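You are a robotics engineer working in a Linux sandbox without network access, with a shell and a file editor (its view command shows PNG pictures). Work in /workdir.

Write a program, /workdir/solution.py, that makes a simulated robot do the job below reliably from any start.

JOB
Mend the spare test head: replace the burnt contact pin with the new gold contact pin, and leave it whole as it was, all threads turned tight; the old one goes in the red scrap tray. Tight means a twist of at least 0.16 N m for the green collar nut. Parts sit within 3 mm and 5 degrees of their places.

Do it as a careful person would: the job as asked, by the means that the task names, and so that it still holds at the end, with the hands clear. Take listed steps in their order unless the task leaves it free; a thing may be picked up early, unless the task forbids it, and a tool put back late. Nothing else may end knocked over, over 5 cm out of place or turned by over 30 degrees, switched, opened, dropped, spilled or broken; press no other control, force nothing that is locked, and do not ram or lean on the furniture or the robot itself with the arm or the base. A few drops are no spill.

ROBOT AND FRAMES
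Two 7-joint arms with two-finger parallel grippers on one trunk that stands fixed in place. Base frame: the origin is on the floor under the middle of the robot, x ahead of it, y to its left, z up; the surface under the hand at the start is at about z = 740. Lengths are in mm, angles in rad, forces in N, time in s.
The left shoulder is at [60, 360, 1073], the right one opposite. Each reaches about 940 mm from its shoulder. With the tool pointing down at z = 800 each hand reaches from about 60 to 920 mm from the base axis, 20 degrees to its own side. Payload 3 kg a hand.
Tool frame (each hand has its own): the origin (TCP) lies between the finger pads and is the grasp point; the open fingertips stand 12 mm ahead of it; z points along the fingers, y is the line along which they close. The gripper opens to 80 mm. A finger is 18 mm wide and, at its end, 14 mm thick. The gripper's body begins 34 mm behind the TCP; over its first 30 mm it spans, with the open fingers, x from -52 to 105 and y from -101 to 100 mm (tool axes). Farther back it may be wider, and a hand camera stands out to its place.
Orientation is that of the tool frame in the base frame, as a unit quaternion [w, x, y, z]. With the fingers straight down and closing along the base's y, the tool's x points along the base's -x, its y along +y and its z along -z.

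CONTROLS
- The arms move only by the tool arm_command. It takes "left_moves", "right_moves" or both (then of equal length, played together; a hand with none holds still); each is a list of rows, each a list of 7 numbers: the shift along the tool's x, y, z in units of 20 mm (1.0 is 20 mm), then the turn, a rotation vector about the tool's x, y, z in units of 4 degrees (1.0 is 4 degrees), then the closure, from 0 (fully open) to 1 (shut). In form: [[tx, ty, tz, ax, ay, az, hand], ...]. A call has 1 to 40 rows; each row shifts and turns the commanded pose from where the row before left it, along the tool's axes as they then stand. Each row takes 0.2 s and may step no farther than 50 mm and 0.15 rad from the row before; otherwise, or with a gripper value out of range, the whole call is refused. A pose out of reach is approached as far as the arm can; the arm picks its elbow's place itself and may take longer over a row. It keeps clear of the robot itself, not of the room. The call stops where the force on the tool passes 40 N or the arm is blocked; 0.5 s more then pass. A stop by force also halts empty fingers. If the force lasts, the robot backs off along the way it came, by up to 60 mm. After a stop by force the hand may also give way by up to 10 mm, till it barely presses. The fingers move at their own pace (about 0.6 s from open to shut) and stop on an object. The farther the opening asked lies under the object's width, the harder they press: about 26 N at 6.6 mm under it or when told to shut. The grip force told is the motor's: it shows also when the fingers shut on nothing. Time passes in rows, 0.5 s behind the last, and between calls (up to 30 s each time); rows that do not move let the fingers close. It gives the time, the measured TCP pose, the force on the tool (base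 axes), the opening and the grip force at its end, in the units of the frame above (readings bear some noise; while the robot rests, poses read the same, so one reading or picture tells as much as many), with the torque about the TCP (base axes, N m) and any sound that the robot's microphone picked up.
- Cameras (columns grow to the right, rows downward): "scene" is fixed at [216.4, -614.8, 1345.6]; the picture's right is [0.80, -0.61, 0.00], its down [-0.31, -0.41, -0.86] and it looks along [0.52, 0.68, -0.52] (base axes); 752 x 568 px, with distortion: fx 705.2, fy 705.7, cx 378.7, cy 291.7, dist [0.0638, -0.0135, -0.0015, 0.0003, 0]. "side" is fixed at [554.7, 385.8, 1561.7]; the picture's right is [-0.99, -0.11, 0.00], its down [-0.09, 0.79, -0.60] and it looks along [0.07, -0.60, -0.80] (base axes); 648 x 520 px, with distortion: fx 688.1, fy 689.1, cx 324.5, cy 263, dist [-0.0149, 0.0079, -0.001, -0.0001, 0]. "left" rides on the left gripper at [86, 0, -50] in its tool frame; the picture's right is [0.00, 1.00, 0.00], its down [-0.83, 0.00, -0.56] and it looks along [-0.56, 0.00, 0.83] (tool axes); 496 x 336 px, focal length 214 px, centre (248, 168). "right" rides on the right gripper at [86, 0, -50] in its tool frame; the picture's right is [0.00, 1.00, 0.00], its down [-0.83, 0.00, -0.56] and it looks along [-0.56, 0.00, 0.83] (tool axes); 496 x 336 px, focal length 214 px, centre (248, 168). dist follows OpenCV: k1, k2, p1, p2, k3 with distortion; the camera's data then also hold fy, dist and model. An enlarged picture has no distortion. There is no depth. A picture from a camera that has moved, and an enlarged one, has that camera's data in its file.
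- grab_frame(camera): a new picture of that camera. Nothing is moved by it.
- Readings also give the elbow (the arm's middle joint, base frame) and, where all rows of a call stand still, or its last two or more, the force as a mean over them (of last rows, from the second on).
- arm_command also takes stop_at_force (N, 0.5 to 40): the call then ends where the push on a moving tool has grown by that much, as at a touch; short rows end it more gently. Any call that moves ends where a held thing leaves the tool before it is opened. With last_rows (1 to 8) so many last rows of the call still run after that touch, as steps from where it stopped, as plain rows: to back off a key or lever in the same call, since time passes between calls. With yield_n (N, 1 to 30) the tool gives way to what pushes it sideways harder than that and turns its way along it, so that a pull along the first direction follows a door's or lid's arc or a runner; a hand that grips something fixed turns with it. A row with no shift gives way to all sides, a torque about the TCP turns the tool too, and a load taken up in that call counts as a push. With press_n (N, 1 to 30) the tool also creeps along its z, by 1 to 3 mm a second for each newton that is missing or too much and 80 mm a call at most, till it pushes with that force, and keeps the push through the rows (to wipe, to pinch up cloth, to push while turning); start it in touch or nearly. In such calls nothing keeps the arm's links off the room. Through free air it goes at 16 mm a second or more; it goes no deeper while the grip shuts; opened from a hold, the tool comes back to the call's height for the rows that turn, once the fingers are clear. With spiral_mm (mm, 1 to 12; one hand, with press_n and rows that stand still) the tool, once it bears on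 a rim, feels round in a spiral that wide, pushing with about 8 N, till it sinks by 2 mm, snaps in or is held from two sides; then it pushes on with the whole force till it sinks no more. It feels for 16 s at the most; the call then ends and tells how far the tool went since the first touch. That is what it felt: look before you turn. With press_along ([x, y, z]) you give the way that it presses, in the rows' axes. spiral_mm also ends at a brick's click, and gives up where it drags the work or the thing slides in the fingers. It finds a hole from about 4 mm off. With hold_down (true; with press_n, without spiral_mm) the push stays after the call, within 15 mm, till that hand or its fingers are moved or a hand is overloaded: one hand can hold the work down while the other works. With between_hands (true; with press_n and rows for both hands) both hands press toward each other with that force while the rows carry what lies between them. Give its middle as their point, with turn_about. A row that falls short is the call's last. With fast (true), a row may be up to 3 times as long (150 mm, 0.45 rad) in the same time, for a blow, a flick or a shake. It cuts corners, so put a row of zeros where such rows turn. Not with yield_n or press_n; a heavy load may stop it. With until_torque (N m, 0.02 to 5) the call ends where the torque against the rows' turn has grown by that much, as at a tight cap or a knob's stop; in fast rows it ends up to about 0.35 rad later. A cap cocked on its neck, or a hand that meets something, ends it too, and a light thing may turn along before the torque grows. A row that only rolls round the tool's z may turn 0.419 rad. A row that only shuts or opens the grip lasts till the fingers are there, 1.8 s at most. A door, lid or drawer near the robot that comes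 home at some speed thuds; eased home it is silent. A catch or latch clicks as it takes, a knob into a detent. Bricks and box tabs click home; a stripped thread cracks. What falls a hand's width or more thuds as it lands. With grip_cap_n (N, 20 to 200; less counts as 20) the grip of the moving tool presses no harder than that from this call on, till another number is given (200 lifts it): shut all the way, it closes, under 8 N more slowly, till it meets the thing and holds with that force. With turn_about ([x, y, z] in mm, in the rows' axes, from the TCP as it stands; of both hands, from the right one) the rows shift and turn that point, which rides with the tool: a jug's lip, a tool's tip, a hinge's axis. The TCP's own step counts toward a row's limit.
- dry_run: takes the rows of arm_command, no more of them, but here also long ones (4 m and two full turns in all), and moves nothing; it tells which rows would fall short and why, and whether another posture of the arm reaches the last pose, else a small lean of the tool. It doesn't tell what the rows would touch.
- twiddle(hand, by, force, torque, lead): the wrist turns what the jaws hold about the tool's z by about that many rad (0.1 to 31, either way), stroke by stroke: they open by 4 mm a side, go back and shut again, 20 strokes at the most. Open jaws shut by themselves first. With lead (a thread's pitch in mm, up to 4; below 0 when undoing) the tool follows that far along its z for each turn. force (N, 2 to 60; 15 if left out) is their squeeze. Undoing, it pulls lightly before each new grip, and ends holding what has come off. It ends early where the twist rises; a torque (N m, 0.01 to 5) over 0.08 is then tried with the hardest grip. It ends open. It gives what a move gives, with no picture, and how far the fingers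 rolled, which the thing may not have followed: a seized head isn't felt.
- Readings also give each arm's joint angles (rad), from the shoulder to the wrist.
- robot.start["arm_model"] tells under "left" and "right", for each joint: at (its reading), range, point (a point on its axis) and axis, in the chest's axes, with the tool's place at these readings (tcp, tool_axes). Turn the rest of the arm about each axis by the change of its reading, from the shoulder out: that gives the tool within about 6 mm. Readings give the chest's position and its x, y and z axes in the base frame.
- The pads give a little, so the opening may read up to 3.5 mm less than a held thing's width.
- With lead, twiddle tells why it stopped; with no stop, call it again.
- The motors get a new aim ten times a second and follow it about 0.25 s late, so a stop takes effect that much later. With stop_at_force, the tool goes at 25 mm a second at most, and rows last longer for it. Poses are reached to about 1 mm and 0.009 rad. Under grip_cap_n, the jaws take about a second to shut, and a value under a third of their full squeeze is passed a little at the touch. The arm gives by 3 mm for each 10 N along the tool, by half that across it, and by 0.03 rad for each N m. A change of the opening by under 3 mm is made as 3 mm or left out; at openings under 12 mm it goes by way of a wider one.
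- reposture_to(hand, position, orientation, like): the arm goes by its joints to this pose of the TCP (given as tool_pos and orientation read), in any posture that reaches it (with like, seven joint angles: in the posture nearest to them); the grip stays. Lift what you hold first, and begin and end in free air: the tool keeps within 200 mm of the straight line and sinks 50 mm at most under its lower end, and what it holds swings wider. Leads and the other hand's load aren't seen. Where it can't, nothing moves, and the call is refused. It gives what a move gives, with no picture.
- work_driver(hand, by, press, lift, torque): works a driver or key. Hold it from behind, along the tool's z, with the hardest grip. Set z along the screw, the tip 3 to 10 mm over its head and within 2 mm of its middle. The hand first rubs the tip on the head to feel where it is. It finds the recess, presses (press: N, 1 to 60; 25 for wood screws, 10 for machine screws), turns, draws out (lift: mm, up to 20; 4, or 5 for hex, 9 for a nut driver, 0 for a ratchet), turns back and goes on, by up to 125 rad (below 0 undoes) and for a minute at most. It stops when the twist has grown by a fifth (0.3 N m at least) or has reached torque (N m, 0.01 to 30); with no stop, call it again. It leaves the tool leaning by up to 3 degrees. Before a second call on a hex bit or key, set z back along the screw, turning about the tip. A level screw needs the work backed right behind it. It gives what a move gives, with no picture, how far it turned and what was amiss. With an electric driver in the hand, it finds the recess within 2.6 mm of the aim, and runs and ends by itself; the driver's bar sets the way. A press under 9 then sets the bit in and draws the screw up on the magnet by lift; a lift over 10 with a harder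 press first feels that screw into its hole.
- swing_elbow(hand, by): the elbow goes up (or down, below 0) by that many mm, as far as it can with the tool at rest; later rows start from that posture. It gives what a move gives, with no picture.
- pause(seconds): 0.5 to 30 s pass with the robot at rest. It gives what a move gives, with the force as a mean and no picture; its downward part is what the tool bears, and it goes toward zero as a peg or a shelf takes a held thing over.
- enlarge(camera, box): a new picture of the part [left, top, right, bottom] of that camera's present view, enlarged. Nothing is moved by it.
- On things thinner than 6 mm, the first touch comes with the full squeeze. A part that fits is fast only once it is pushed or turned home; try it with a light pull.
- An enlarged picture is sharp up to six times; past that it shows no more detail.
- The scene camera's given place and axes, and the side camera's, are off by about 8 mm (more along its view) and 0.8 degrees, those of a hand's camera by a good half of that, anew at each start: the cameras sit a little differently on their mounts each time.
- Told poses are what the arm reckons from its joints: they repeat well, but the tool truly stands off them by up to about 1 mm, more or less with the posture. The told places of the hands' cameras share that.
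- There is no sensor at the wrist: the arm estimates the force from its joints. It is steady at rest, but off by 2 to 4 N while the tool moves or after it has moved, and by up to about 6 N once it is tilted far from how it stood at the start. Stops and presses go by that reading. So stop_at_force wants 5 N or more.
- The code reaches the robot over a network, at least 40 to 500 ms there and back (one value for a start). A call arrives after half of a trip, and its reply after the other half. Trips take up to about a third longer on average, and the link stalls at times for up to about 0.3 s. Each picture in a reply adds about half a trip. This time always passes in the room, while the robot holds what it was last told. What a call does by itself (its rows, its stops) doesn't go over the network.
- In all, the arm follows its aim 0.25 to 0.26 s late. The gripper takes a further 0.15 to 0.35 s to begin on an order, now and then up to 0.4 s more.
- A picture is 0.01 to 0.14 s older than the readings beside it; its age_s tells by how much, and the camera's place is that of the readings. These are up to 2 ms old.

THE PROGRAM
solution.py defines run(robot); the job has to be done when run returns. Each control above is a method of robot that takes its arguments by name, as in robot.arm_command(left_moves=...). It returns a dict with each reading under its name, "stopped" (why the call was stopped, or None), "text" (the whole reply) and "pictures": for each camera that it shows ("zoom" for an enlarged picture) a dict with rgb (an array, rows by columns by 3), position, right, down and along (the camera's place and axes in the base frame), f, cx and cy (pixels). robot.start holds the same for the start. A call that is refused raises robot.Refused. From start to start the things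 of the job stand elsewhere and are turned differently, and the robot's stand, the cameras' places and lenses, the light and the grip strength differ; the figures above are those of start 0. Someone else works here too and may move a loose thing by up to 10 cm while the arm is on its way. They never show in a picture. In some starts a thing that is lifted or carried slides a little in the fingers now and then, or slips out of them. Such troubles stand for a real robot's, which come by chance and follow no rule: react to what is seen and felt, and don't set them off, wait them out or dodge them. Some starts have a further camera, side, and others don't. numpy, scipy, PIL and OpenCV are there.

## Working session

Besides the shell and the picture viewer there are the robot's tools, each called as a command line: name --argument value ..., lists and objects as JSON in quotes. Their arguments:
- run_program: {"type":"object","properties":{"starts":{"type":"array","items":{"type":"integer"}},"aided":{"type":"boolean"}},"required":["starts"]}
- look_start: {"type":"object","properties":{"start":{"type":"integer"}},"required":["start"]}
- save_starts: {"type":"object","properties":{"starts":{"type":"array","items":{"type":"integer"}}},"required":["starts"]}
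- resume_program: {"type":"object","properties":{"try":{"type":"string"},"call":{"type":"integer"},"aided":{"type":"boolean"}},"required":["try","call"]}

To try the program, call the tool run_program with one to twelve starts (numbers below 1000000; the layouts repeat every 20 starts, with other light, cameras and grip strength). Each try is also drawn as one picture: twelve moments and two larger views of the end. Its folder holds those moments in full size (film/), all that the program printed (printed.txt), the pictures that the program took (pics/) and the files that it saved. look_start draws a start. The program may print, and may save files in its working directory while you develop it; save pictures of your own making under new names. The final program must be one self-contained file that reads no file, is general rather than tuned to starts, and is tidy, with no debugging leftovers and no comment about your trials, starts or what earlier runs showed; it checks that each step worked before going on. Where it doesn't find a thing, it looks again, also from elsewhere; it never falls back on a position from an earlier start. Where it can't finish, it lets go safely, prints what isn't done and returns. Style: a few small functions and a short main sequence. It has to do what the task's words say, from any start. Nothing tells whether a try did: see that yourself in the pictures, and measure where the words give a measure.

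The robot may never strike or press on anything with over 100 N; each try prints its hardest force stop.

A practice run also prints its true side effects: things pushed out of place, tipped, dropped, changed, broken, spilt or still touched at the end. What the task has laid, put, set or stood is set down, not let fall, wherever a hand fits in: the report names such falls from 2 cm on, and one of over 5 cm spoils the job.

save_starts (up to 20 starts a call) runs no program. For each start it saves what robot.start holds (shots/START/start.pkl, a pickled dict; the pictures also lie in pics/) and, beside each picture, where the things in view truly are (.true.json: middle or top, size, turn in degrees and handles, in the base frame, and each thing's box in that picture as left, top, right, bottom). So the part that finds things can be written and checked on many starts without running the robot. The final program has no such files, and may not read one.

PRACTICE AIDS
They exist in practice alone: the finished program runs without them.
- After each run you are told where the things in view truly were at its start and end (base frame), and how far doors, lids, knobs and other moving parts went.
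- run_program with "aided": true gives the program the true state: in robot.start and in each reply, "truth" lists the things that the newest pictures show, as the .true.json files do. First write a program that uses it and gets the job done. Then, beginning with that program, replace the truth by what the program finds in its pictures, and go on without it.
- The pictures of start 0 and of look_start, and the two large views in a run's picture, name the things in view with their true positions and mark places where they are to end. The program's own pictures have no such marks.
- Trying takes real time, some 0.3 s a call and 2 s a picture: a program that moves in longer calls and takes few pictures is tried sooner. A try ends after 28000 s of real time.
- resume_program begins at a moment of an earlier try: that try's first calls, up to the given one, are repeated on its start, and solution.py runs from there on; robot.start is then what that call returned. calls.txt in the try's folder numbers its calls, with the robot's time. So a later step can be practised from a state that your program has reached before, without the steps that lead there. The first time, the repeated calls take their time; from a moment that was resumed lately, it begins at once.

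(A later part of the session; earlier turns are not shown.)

View /tmp/a.png

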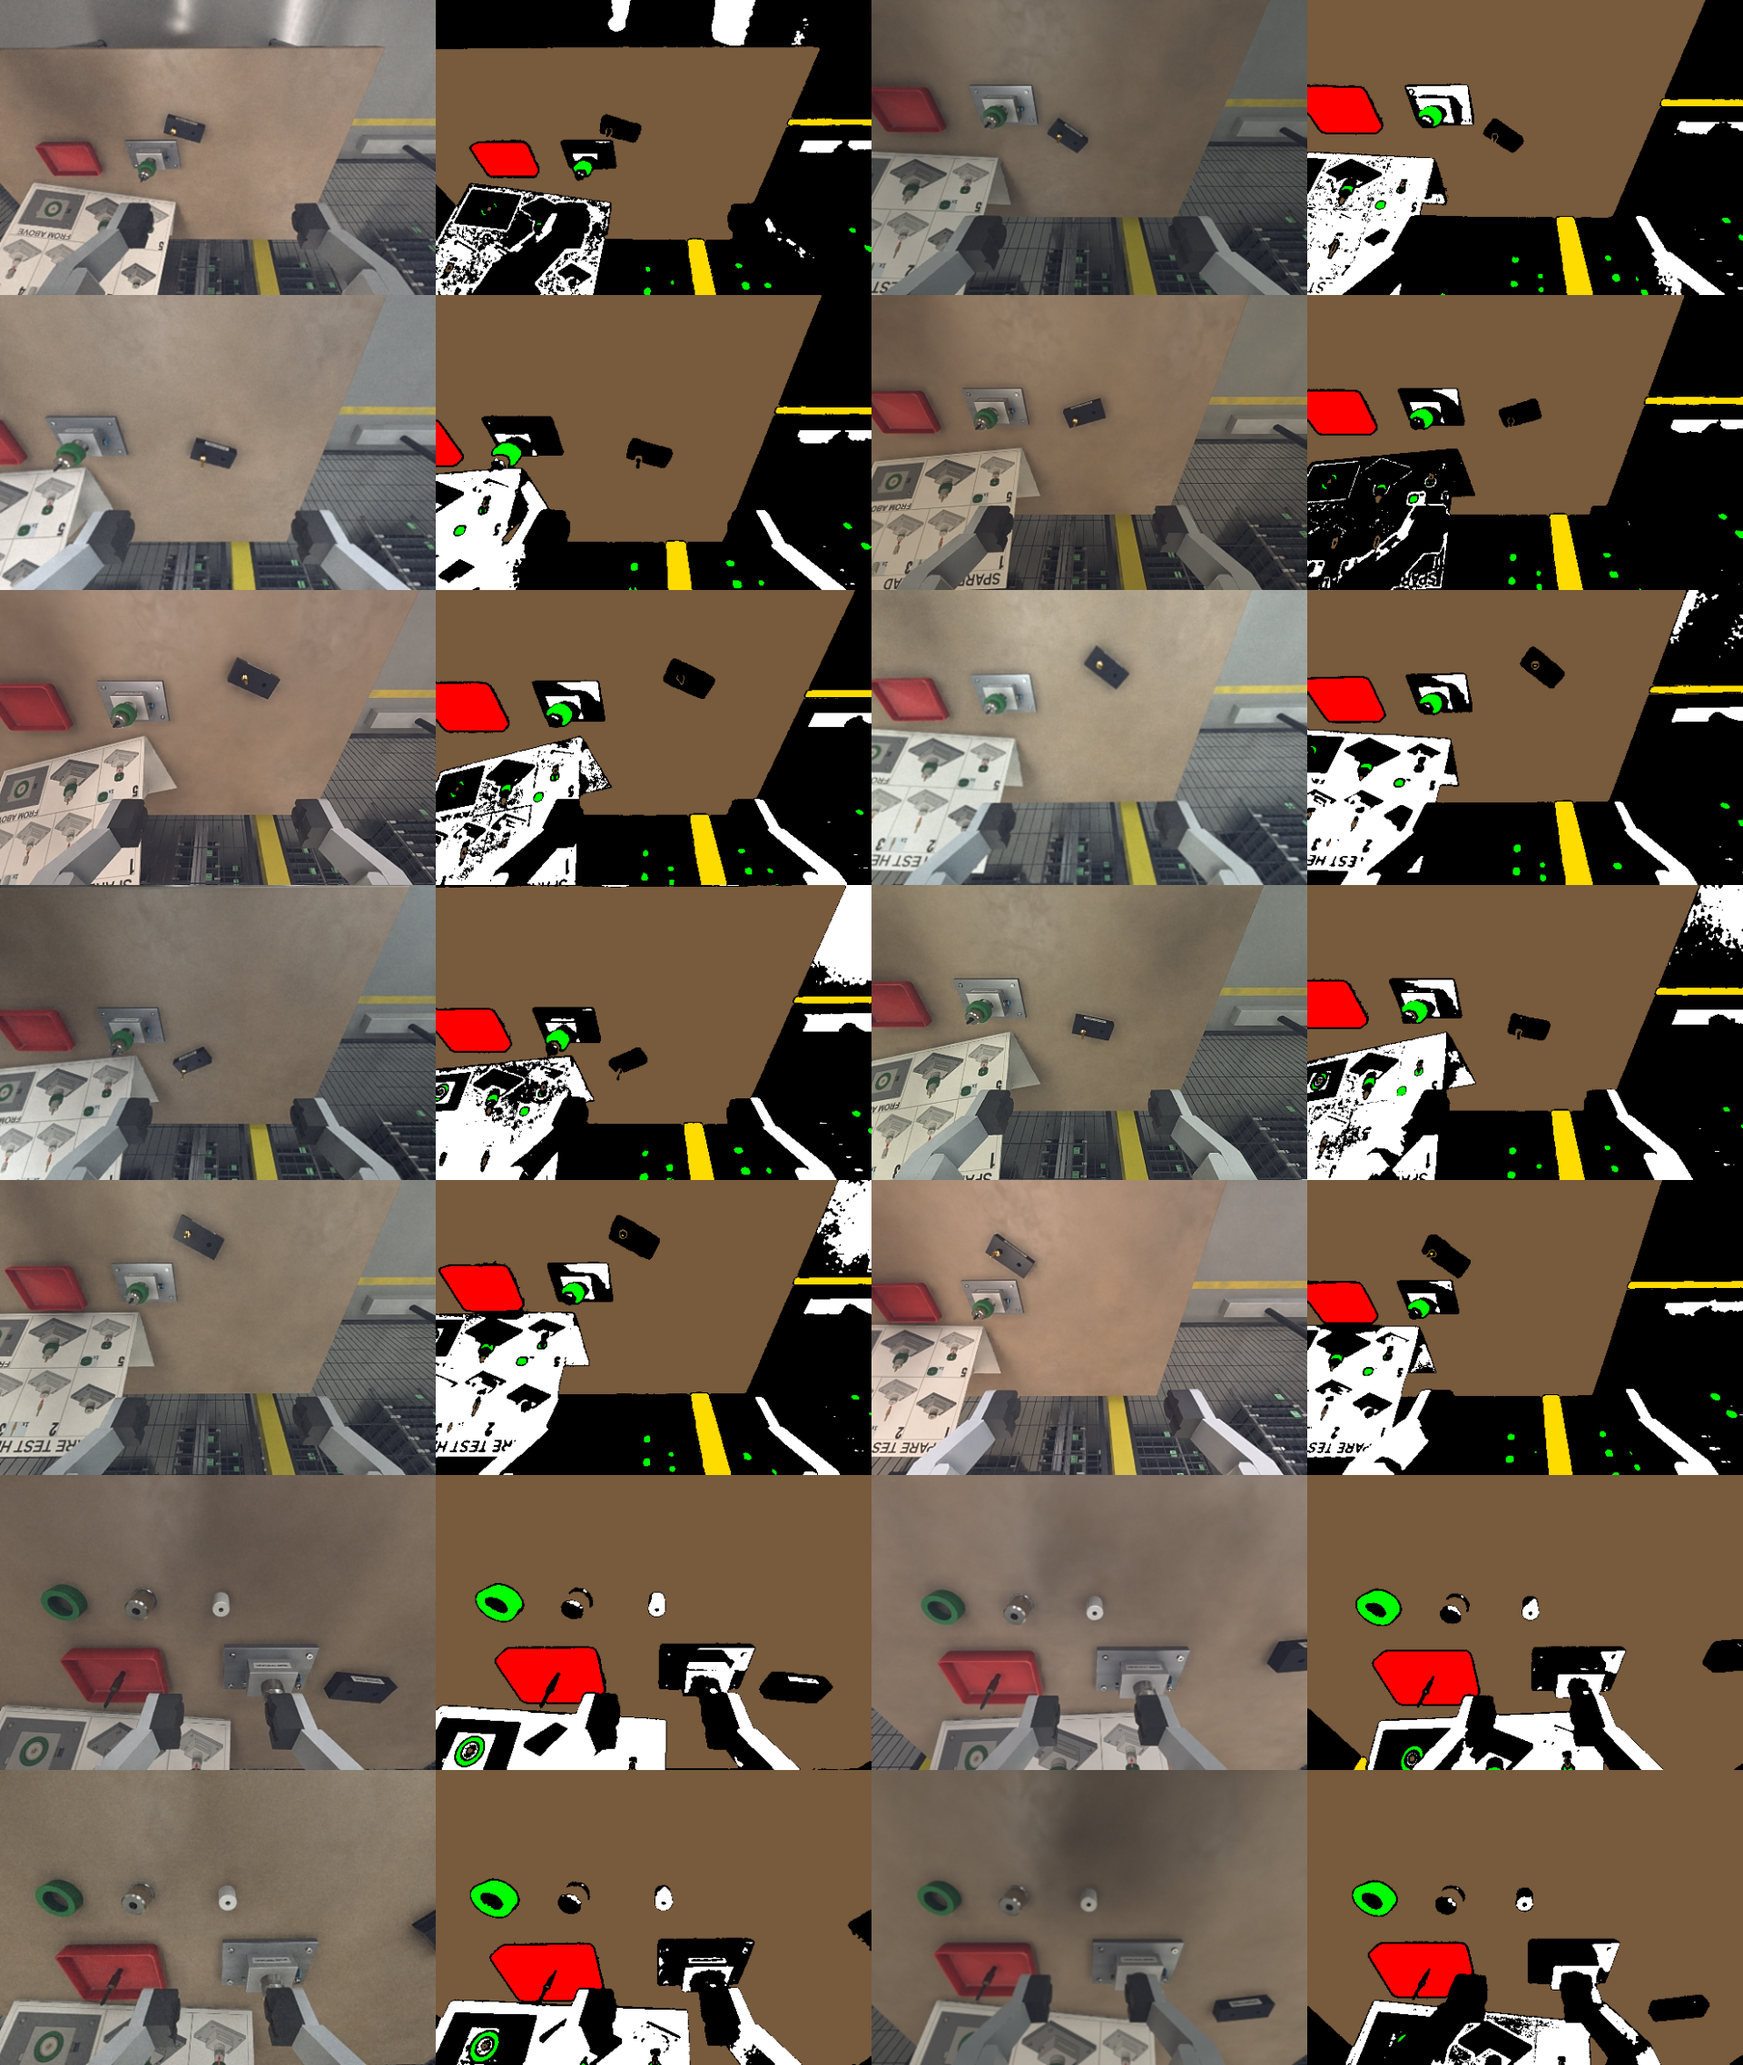

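```bash
cd /workdir; ls; ls dev runs; cat dev/lib0.py; cat dev/e7.py
```

```text
dev
pics
runs
shots
solution.py
start0
dev:
cal.pkl
e1.py
e2.py
e3.py
e4.py
e5.py
e6.py
e7.py
lib0.py
mont.py
ortho.py
showdata.py
t1.py
t2.py
t3.py
vis.py

runs:
002_start0
003_start0
004_start0
005_start0
006_start0
007_start0
008_start0
009_start0
010_start0
011_start1
011_start10
011_start15
011_start3
import numpy as np, time
from PIL import Image
from scipy.spatial.transform import Rotation as Rot
DOWN = np.diag([-1.,1,-1])
def Rz(a): return Rot.from_euler('z',a).as_matrix()
def Ry(a): return Rot.from_euler('y',a).as_matrix()
CAMS={}
class Arm:
    def __init__(s, robot, side):
        s.robot, s.side, s.last, s.grip = robot, side, robot.start, 0.0
        s.grip = 1 - min(80, robot.start[side+'_width'])/80
        if robot.start[side+'_finger_force']>5: s.grip=1.0
    def get(s,k): return np.array(s.last[s.side+'_'+k],float)
    @property
    def p(s): return s.get('tool_pos')
    @property
    def R(s):
        w,x,y,z = s.get('orientation'); return Rot.from_quat([x,y,z,w]).as_matrix()
    def rows(s,p,R=None,step=40,turn=0.14,grip=None,p0=None,R0=None):
        p0 = s.p if p0 is None else p0; R0 = s.R if R0 is None else R0
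        R = R0 if R is None else R
        rv = Rot.from_matrix(R0.T@R).as_rotvec(); d=np.array(p)-p0
        if abs(rv[2])>1.0:
            q7=s.get('joint angles')[6]; sg=1 if s.side=='right' else -1
            if not -3.5<q7+sg*rv[2]<1.95: rv=rv*(1-2*np.pi/np.linalg.norm(rv))
        n = max(1,int(np.ceil(max(np.linalg.norm(d)/step, np.linalg.norm(rv)/turn))))
        g = s.grip if grip is None else grip
        return [[*((R0@Rot.from_rotvec(rv*i/n).as_matrix()).T@d/n/20), *(np.degrees(rv)/n/4), g] for i in range(n)]
    def cmd(s,rows,tag='',**kw):
        rows=[[float(v) for v in r] for r in rows]
        t=time.time()
        s.last = s.robot.arm_command(**{s.side+'_moves':rows},**kw); s.grip=rows[-1][6]
        s.show(tag+' (%d rows, %.1fs real)'%(len(rows),time.time()-t)); return s.last
    def show(s,tag):
        l=s.last
        print(tag,'t',l['time_s'],'p',s.p,'q',s.get('orientation'),'F',s.get('wrist_force'),'M',s.get('moment'),'w',s.get('width'),'gf',s.get('finger_force'),'q7',s.get('joint angles')[6],'stop',l['stopped'])
    def move(s,p,R=None,step=40,grip=None,tag='move',**kw):
        return s.cmd(s.rows(p,R,step,grip=grip),tag+str(np.round(p,1)),**kw)
    def jaw(s,w,**kw): return s.cmd([[0,0,0,0,0,0,1-w/80]],'jaw%.1f'%w,**kw)
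    def zoom(s,name,box=None,cam=None):
        cam=cam or s.side
        r = s.robot.enlarge(camera=cam,box=box) if box else s.robot.grab_frame(camera=cam)
        p=r['pictures']['zoom' if box else cam]; Image.fromarray(p['rgb']).save(name+'.png'); return r
    def zoom_at(s,name,P,half,cam):
        c=None
        if cam in('scene','side'):
            if cam not in CAMS: CAMS[cam]=s.robot.grab_frame(camera=cam)['pictures'][cam]
            c=CAMS[cam]
        if c is None:
            pos=s.p+s.R@[86,0,-50]; c=dict(position=pos,right=s.R@[0,1,0],down=s.R@[-.829,0,-.559],along=s.R@[-.559,0,.829],f=214.2,cx=248,cy=168)
        d=np.array(P)-c['position']; z=d@c['along']
        u=c['cx']+c['f']*(d@c['right'])/z; v=c['cy']+c['f']*(d@c['down'])/z; h=half*c['f']/z
        H,W=(336,496) if cam in('left','right') else c['rgb'].shape[:2]
        return s.zoom(name,[int(max(0,u-h*W/H)),int(max(0,v-h)),int(min(W,u+h*W/H)),int(min(H,v+h))],cam)
def truth(r,name):
    for t in r['truth']:
        if t['name']==name and 'centre' in t: return t
import pickle
def run(robot):
    r=Arm(robot,'right'); l=Arm(robot,'left'); DATA=[]
    def quiet(a):
        def show(tag):
            print('%-28s'%tag[:28],a.side[0],a.last['time_s'],a.p.tolist(),np.round(Rot.from_matrix(a.R@DOWN.T).as_rotvec()*1000).astype(int).tolist(),'F',a.get('wrist_force').tolist(),'Mz',a.get('moment')[2],'w',a.get('width'),str(a.last['stopped'] or '')[:70])
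        a.show=show
    quiet(r); quiet(l)
    H=np.array(truth(robot.start,'green collar nut')['centre'])*[1,1,0]
    Z=lambda z:np.array([0,0,z])
    def shot(a,tag,P=None,half=32):
        if P is None: rep=robot.grab_frame(camera=a.side); pic=rep['pictures'][a.side]
        else:
            d=a.R.T@(np.array(P)-a.p)-[86,0,-50]; z=d@[-.56,0,.83]; u=248+214*d[1]/z; v=168+214*(d@[-.83,0,-.56])/z; h=max(28,214*half/z)
            u=np.clip(u,1.476*h,496-1.476*h); v=np.clip(v,h,336-h)
            rep=robot.enlarge(camera=a.side,box=[int(u-1.476*h),int(v-h),int(u+1.476*h),int(v+h)]); pic=rep['pictures']['zoom']
        DATA.append(dict(tag=tag,side=a.side,pic=pic,p=a.p,R=a.R,truth=rep['truth'],w=a.get('width'),rp=rep.get(a.side+'_tool_pos')))
        return rep
    def see(a,name,tag,P=None,half=32):
        rep=shot(a,tag+':'+name,P,half); t=truth(rep,name)
        if t is None:
            t=truth(shot(a,'wide:'+name),name)
        if t is None:
            for cam in ('scene','side','left','right'):
                t=truth(robot.grab_frame(camera=cam),name)
                if t: break
        if t is None: print('    NOT SEEN',name); raise SystemExit
        print('      see',tag,name,t['centre'],'tilt',t['tilt'],'rel',np.round(t['centre']-a.p,1).tolist())
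        a.tilt=t['tilt']
        return np.array(t['centre'])
    class Lost(Exception): pass
    def held(a,name):
        if a.get('width')<5:
            print('LOST',name); robot.pause(seconds=2); c=see(a,name,'lost'); a.zoom_at('lost%d'%len(DATA),c,100,'scene'); raise Lost
        return see(a,name,'held',a.p+Z(-5),30)-a.p
    def park(a,name,P,half,w):
        a.move(P+Z(a.p[2]),DOWN); a.move(P+Z(780),DOWN); o=held(a,name)
        a.move(P+Z(740+half-o[2]-4),DOWN,step=1.5,stop_at_force=5); a.jaw(w); a.move(P+Z(880),DOWN)
    def fetch(a,name,P,zg,w,R=DOWN):
        a.move(P+[-20,0,900],R,grip=1-w/80); P=see(a,name,'wide')*[1,1,0]
        for k in range(3):
            a.move(P+Z(zg+48),R); Q=see(a,name,'near',P+Z(zg-5),35)*[1,1,0]
            if a.tilt>20: print('LYING'); raise SystemExit
            d=np.linalg.norm(P-Q); P=Q
            if d<5: break
            print('MOVED',d)
        a.move(P+Z(zg+6),R,step=8); a.move(P+Z(zg),R,step=1.5); a.jaw(0)
        held(a,name); a.move(P+Z(885),R,step=15); held(a,name)
    def fit(a,name,zc,ztop,w,R=DOWN):
        a.move(H+Z(885),R); o=held(a,name); o[1]=0; shot(a,'target:'+name,H+Z(815))
        a.move(H-o+Z(ztop),R,step=2)
        a.move(H-o+Z(ztop-4),R,step=1)
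        a.move(H-o+Z(zc-3),R,step=1.5,stop_at_force=6)
        if a.p[2]+o[2]>zc+(8 if 'nut' in name else 3):
            a.cmd([[0,0,0,0,0,0,1]]*3,'spiral',press_n=8,spiral_mm=3)
        if w: a.jaw(w); a.move(H+Z(880),R,step=20); see(a,name,'seated',H+Z(815))
    def put(a,name,P,zg,w,zc,ztop,w2):
        for k in range(3):
            try: fetch(a,name,P,zg,w); fit(a,name,zc,ztop,w2); return
            except Lost: P=see(a,name,'wide')*[1,1,0]
        raise SystemExit
    def calib(a,s):
        for yaw,off,z in ((0,(-90,s*60),980),(0,(-40,0),920),(70,(-20,0),890),(0,(0,0),880),(-70,(-20,0),890)):
            a.move(H+[*off,z],Rz(np.radians(yaw))@DOWN)
            if z>950: shot(a,'survey')
            shot(a,'calib',H+Z(815),35)
    try:
        r.move([450,-400,1050],DOWN); l.move([450,250,1050],DOWN); calib(l,1)
        l.move([450,400,1050],DOWN); calib(r,-1)
        r.move(H+Z(880),DOWN); r.move(H+Z(850),DOWN,grip=1-56/80); r.move(H+Z(820),DOWN,step=5); r.move(H+Z(813.5),DOWN,step=1)
        for k in range(3):
            r.last=robot.twiddle(hand='right',by=-31,force=25,torque=1.0,lead=-1.5); r.grip=1; r.show('tw'); print(r.last['text'].split('chest axes')[1][60:].replace('\n',' '))
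            if r.last['stopped']: break
        Pn,Ps,Pi=H+[-115,-250,0],H+[-115,-160,0],H+[-115,-70,0]
        for name,P,zg,half,w in (('green collar nut',Pn,819,8.5,60),('steel nose sleeve',Ps,824,14.5,45),('white pin insulator',Pi,822,12.5,40),('burnt contact pin',None,818,0,30)):
            for k in range(3):
                try:
                    if k or 'nut' not in name:
                        r.move(H+Z(880),DOWN,grip=1-w/80); c=see(r,name,'seated',H+Z(815))
                        if r.tilt>20: print('LYING'); raise SystemExit
                        if np.linalg.norm((c-H)[:2])>5: fetch(r,name,c*[1,1,0],c[2]+8,w)
                        else: r.move(H+Z(zg+6),DOWN,step=10); r.move(H+Z(zg),DOWN,step=1.5); r.jaw(0)
                    r.move(r.p*[1,1,0]+Z(880),step=6); held(r,name)
                    if P is not None: park(r,name,P,half,w)
                    else:
                        T=see(r,'red scrap tray','wide')*[1,1,0]; r.move(T+Z(850),DOWN); T=see(r,'red scrap tray','wide')*[1,1,0];  r.move(T+Z(785),DOWN); held(r,name)
                        r.move(T+Z(768),DOWN,step=1.5,stop_at_force=5); r.jaw(40); r.move(T+Z(900),DOWN); see(r,name,'wide')
                    break
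                except Lost: pass
        r.move([450,-350,950],DOWN)
        name='gold contact pin'
        G=see(l,name,'wide')*[1,1,0]; put(l,name,G,776,35,817.5,839,30)
        l.move([450,400,1000],DOWN)
        put(r,'white pin insulator',Pi,760,40,814.5,866,35)
        put(r,'steel nose sleeve',Ps,762,45,816.5,866,42)
        name='green collar nut'; put(r,name,Pn,759.5,60,803,850,0)
        for k in range(3):
            r.last=robot.twiddle(hand='right',by=31,force=20,torque=0.3,lead=1.5); r.grip=1-r.get('width')/80; r.show('tw'); print(r.last['text'].split('chest axes')[1][60:].replace('\n',' '))
            print(truth(robot.grab_frame(camera='right'),name))
            if r.last['stopped']: break
        r.move(H+Z(890),step=20); see(r,name,'seated',H+Z(815))
    except SystemExit: pass
    finally: pickle.dump(DATA,open('data.pkl','wb'))
```

```bash
cd /workdir; cat dev/vis.py; cat dev/t1.py; cat dev/t3.py
```

```text
import cv2, numpy as np
from scipy.optimize import least_squares
from scipy.spatial.transform import Rotation
UP=np.array([0,0,1.])
def turn(v): return Rotation.from_rotvec(v).as_matrix()
def unit(v): return v/np.linalg.norm(v,axis=-1,keepdims=True)
PIN=np.array([(0,3.3),(0.8,4),(14,4),(14,6),(32,6),(34.5,2.5),(55.5,2.5),(59,.9)])
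INS=np.array([(0,9.25),(24,9.25),(25,8.4),(25,2.9)])
SLEEVE=np.array([(0,14.5),(2.5,14.5),(2.5,12.5),(27.5,12.5),(29,11),(29,4.6)])
NUT=np.array([(0,19.7),(17,19.7),(17,13)])
NECK=np.array([(-12,15),(-1,15),(0,14.3),(0,5.3)])
class View:
    def __init__(s,pic,error=np.zeros(6)):
        s.pic=pic; s.rgb=pic['rgb']; s.img=np.log(pic['rgb'].astype('f4')+20); s.mount(error)
    def mount(s,error):
        axes=np.column_stack([s.pic[k] for k in('right','down','along')])
        s.eye=s.pic['position']+axes@error[:3]; s.axes=axes@turn(error[3:6])
    def project(s,P):
        d=(P-s.eye)@s.axes
        return d[...,:2]/np.maximum(d[...,2:],1)*s.pic['f']+[s.pic['cx']-.5,s.pic['cy']-.5]
    def normals(s,P,T):
        px=s.project(P); t=unit(s.project(P+.01*T)-px+1e-12); return px,t[...,::-1]*[1,-1]
    def scale(s,P): return s.pic['f']/((P-s.eye)@s.axes[:,2])
def sample(img,px):
    m=px.reshape(-1,px.shape[-2],2).astype('f4')
    return cv2.remap(img,m,None,cv2.INTER_LINEAR,borderMode=cv2.BORDER_REPLICATE).reshape(*px.shape[:-1],-1)
def outline(shapes,foot,axis,eye,gap=1.0,ids=False):
    h=(eye-foot)@axis; out=eye-foot-h*axis; rho=np.linalg.norm(out); e1=out/rho; e2=np.cross(axis,e1)
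    rows=[]
    for si,sh in enumerate(shapes):
        for vi,(z,r) in enumerate(sh):
            for a in np.linspace(-np.pi,np.pi,int(6.3*r/gap)+4,endpoint=False):
                rows.append((r*np.cos(a),r*np.sin(a),z,-np.sin(a),np.cos(a),0,si,vi,0))
        for vi,((z0,r0),(z1,r1)) in enumerate(zip(sh,sh[1:])):
            if z1-z0>2:
                k=(r1-r0)/(z1-z0); c=(r0+k*(h-z0))/rho
                if abs(c)<1:
                    for s in(-np.sqrt(1-c*c),np.sqrt(1-c*c)):
                        for z in np.arange(z0+gap/2,z1,gap):
                            r=r0+k*(z-z0); rows.append((r*c,r*s,z,k*c,k*s,1,si,vi,(z-z0)/(z1-z0)))
    rows=np.array(rows); P=rows[:,:3]
    ray=P[:,None]+unit([rho,0,h]-P)[:,None]*np.geomspace(.3,70,40)[:,None]
    hid=np.zeros(len(P),bool)
    for sh in shapes:
        hid|=(np.hypot(ray[...,0],ray[...,1])<np.interp(ray[...,2],*sh.T,left=0,right=0)-.05).any(1)
    rows=rows[~hid]; B=np.array([e1,e2,axis])
    if ids: return foot+rows[:,:3]@B,rows[:,3:6]@B,rows
    return foot+rows[:,:3]@B,rows[:,3:6]@B
def edge_field(view,blur):
    im=cv2.GaussianBlur(view.img,(0,0),blur); gx,gy=(cv2.Sobel(im,-1,*o)*blur/8 for o in((1,0),(0,1)))
    xx,yy,xy=(gx*gx).sum(2),(gy*gy).sum(2),(gx*gy).sum(2)
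    f=np.dstack([xx-yy,2*xy])/(xx+yy+.03**2)[...,None]; f[[0,-1]]=0; f[:,[0,-1]]=0
    return f
def match(view,field,P,T,shifts):
    _,n=view.normals(P,T); w=np.c_[n[:,0]**2-n[:,1]**2,2*n[:,0]*n[:,1]]
    return (sample(field,view.project(P+shifts[:,None]))*w).sum(2).mean(1)
def grid(reach,step):
    a=np.arange(-reach,reach+.01,step); return np.stack(np.meshgrid(a,a,[0]),-1).reshape(-1,3)
def search(view,shapes,foot,axis,reach,step):
    P,T=outline(shapes,foot,axis,view.eye,2*step); sh=grid(reach,step)
    sc=match(view,edge_field(view,max(.8,.5*step*view.scale(foot))),P,T,sh)
    return foot+sh[sc.argmax()],sc.max()
def snap(view,P,T,reach):
    px,n=view.normals(P,T); k=view.scale(P); steps=np.linspace(-reach,reach,21)
    line=sample(cv2.GaussianBlur(view.img,(0,0),1),px[:,None]+(steps*k[:,None])[...,None]*n[:,None])
    g=np.linalg.norm(line[:,2:]-line[:,:-2],axis=2)/(reach/5)
    i=g.argmax(1); ok=(i>0)&(i<18); w=np.maximum(g-.7*g.max(1,keepdims=True),0)+1e-9
    off=(w*steps[1:-1]).sum(1)/w.sum(1); s=g.max(1)
    return px+n*(off*k)[:,None],n/k[:,None],ok*s*s/(s*s+.12**2)
def refine(views,shapes,foot,axis,sigma,error=np.zeros(6),starts=None,reaches=(1.5,1,.6,.6)):
    x=np.zeros(12); sigma=np.array(sigma,float)
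    def place(x,P): return (P-foot)@turn(x[9:]*sigma[9:]).T+foot+x[6:9]*sigma[6:9]
    for it,reach in enumerate(reaches):
        data=[]
        for i,v in enumerate(views):
            v.mount(error+x[:6]*sigma[:6]); R=turn(x[9:]*sigma[9:]); f=place(x,foot)
            at=starts[i] if starts is not None and it==0 else f
            P,T=outline(shapes,at,R@axis,v.eye)
            data.append((v,(P-at)@R+foot,*snap(v,P,T,reach)))
        def res(x):
            out=[x*.3]
            for v,P,px,n,w in data:
                v.mount(error+x[:6]*sigma[:6]); d=((v.project(place(x,P))-px)*n).sum(1)/.15
                out.append(w*np.sign(d)*np.sqrt(np.log1p(d*d) if it else 2*np.sqrt(1+d*d)-2)*.3)
            return np.concatenate(out)
        x=least_squares(res,x,method='lm').x
    return place(x,foot),turn(x[9:]*sigma[9:])@axis,error+x[:6]*sigma[:6]
def draw(view,shapes,foot,axis,k=2):
    im=cv2.resize(view.rgb,None,fx=k,fy=k,interpolation=cv2.INTER_CUBIC); P,T=outline(shapes,foot,axis,view.eye)
    for p in (view.project(P)+.5)*k-.5: cv2.circle(im,tuple((p*16).astype(int)),14,(255,0,255),-1,cv2.LINE_AA,4)
    return im
def tile(t,cols,path='/tmp/a.png',w=None):
    t=[cv2.resize(i,(w,w*i.shape[0]//i.shape[1]),interpolation=cv2.INTER_AREA) if w else i for i in t]
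    while len(t)%cols: t.append(t[0]*0)
    cv2.imwrite(path,np.vstack([np.hstack(t[k:k+cols]) for k in range(0,len(t),cols)])[...,::-1])
def lift(sh,z): return sh+[z,0]
import sys,pickle,time; sys.path.insert(0,'dev')
from vis import *
np.set_printoptions(precision=2,suppress=True,linewidth=200)
HEAD=[lift(NUT,-8),SLEEVE,lift(PIN,-14)]
out=[];CAL={}
for s in (1,3,10,15):
    D=pickle.load(open(f'runs/011_start{s}/data.pkl','rb'))
    H=np.array([t for t in D[1]['truth'] if t['name']=='green collar nut'][0]['centre'])*[1,1,0]+[0,0,802]
    for side in('left','right'):
        t0=time.time()
        V=[View(d['pic']) for d in D if d['tag']=='calib' and d['side']==side]
        st=[search(v,HEAD,H,UP,16,1) for v in V]
        f,a,e=refine(V,HEAD,H,UP,[4]*3+[.01]*3+[9,9,.5,0,0,0],starts=[x[0] for x in st],reaches=(1.5,1.5,1,.6,.6))
        print(s,side,'score',np.array([x[1] for x in st]),'foot err',f-H,'cam',e[:3],np.degrees(e[3:]),'%.1fs'%(time.time()-t0))
        print('     per view',[np.round(refine([v],HEAD,f,UP,[0]*6+[9,9,0,0,0,0],e)[0]-f,2)[:2].tolist() for v in V])
        CAL[s,side]=(f,e)
        if s==10 and side=='right': out+=[draw(V[3],HEAD,f,UP)[:,200:-200]]
    if s==10:
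        for d in D:
            sh={'seated:steel nose sleeve':[NECK,SLEEVE,lift(PIN,-14)],'seated:white pin insulator':[NECK,INS,lift(PIN,-14)],'seated:burnt contact pin':[NECK,lift(PIN,-14)],'target:gold contact pin':[NECK],'seated:gold contact pin':[NECK,lift(PIN,-14)]}.get(d['tag'])
            if sh and len(out)<6:
                f,e=CAL[s,d['side']]; v=View(d['pic'],e); out.append(draw(v,sh,f,UP)[:,200:-200])
tile(out,3); pickle.dump(CAL,open('dev/cal.pkl','wb'))
import sys,pickle,time,glob; sys.path.insert(0,'dev')
from vis import *
np.set_printoptions(precision=2,suppress=True,linewidth=200)
def labels(rgb):
    lg=np.log(cv2.GaussianBlur(rgb,(0,0),1).astype('f4')+10); r,g,b=np.moveaxis(lg,2,0)
    f=np.dstack([r-g,g-b,g])
    brown=(f[...,0]>.03)&(f[...,0]<.35)&(f[...,1]>.03)&(f[...,1]<.4)&(r-b>.15)
    ref=np.median(f[brown],axis=0); u,v,l=np.moveaxis(f-ref,2,0)
    L=np.zeros(rgb.shape,'u1')
    L[(abs(u)<.07)&(abs(v)<.08)&(abs(u+v)<.11)&(l>-.75)&(l<.35)]=(120,90,60)
    L[(u<-.3)&(v>-.1)]=(0,255,0)
    L[u>.35]=(255,0,0)
    L[(v>.22)&(u>-.12)&(u<.35)]=(255,220,0)
    L[(u+v<-.15)&(u>-.3)&(l>.1)]=(255,255,255)
    return L,ref
t=[]
for i in range(0,20,2):
    s=pickle.load(open(f'shots/{i}/start.pkl','rb')); im=s['pictures']['left']['rgb']; L,ref=labels(im); print(i,ref); t+=[im,L]
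for s in (1,3,10,15):
    D=pickle.load(open(f'runs/011_start{s}/data.pkl','rb'))
    for d in D:
        if d['tag']=='wide:white pin insulator': L,ref=labels(d['pic']['rgb']); t+=[d['pic']['rgb'],L]; print(s,ref)
tile(t,4,w=480)
```

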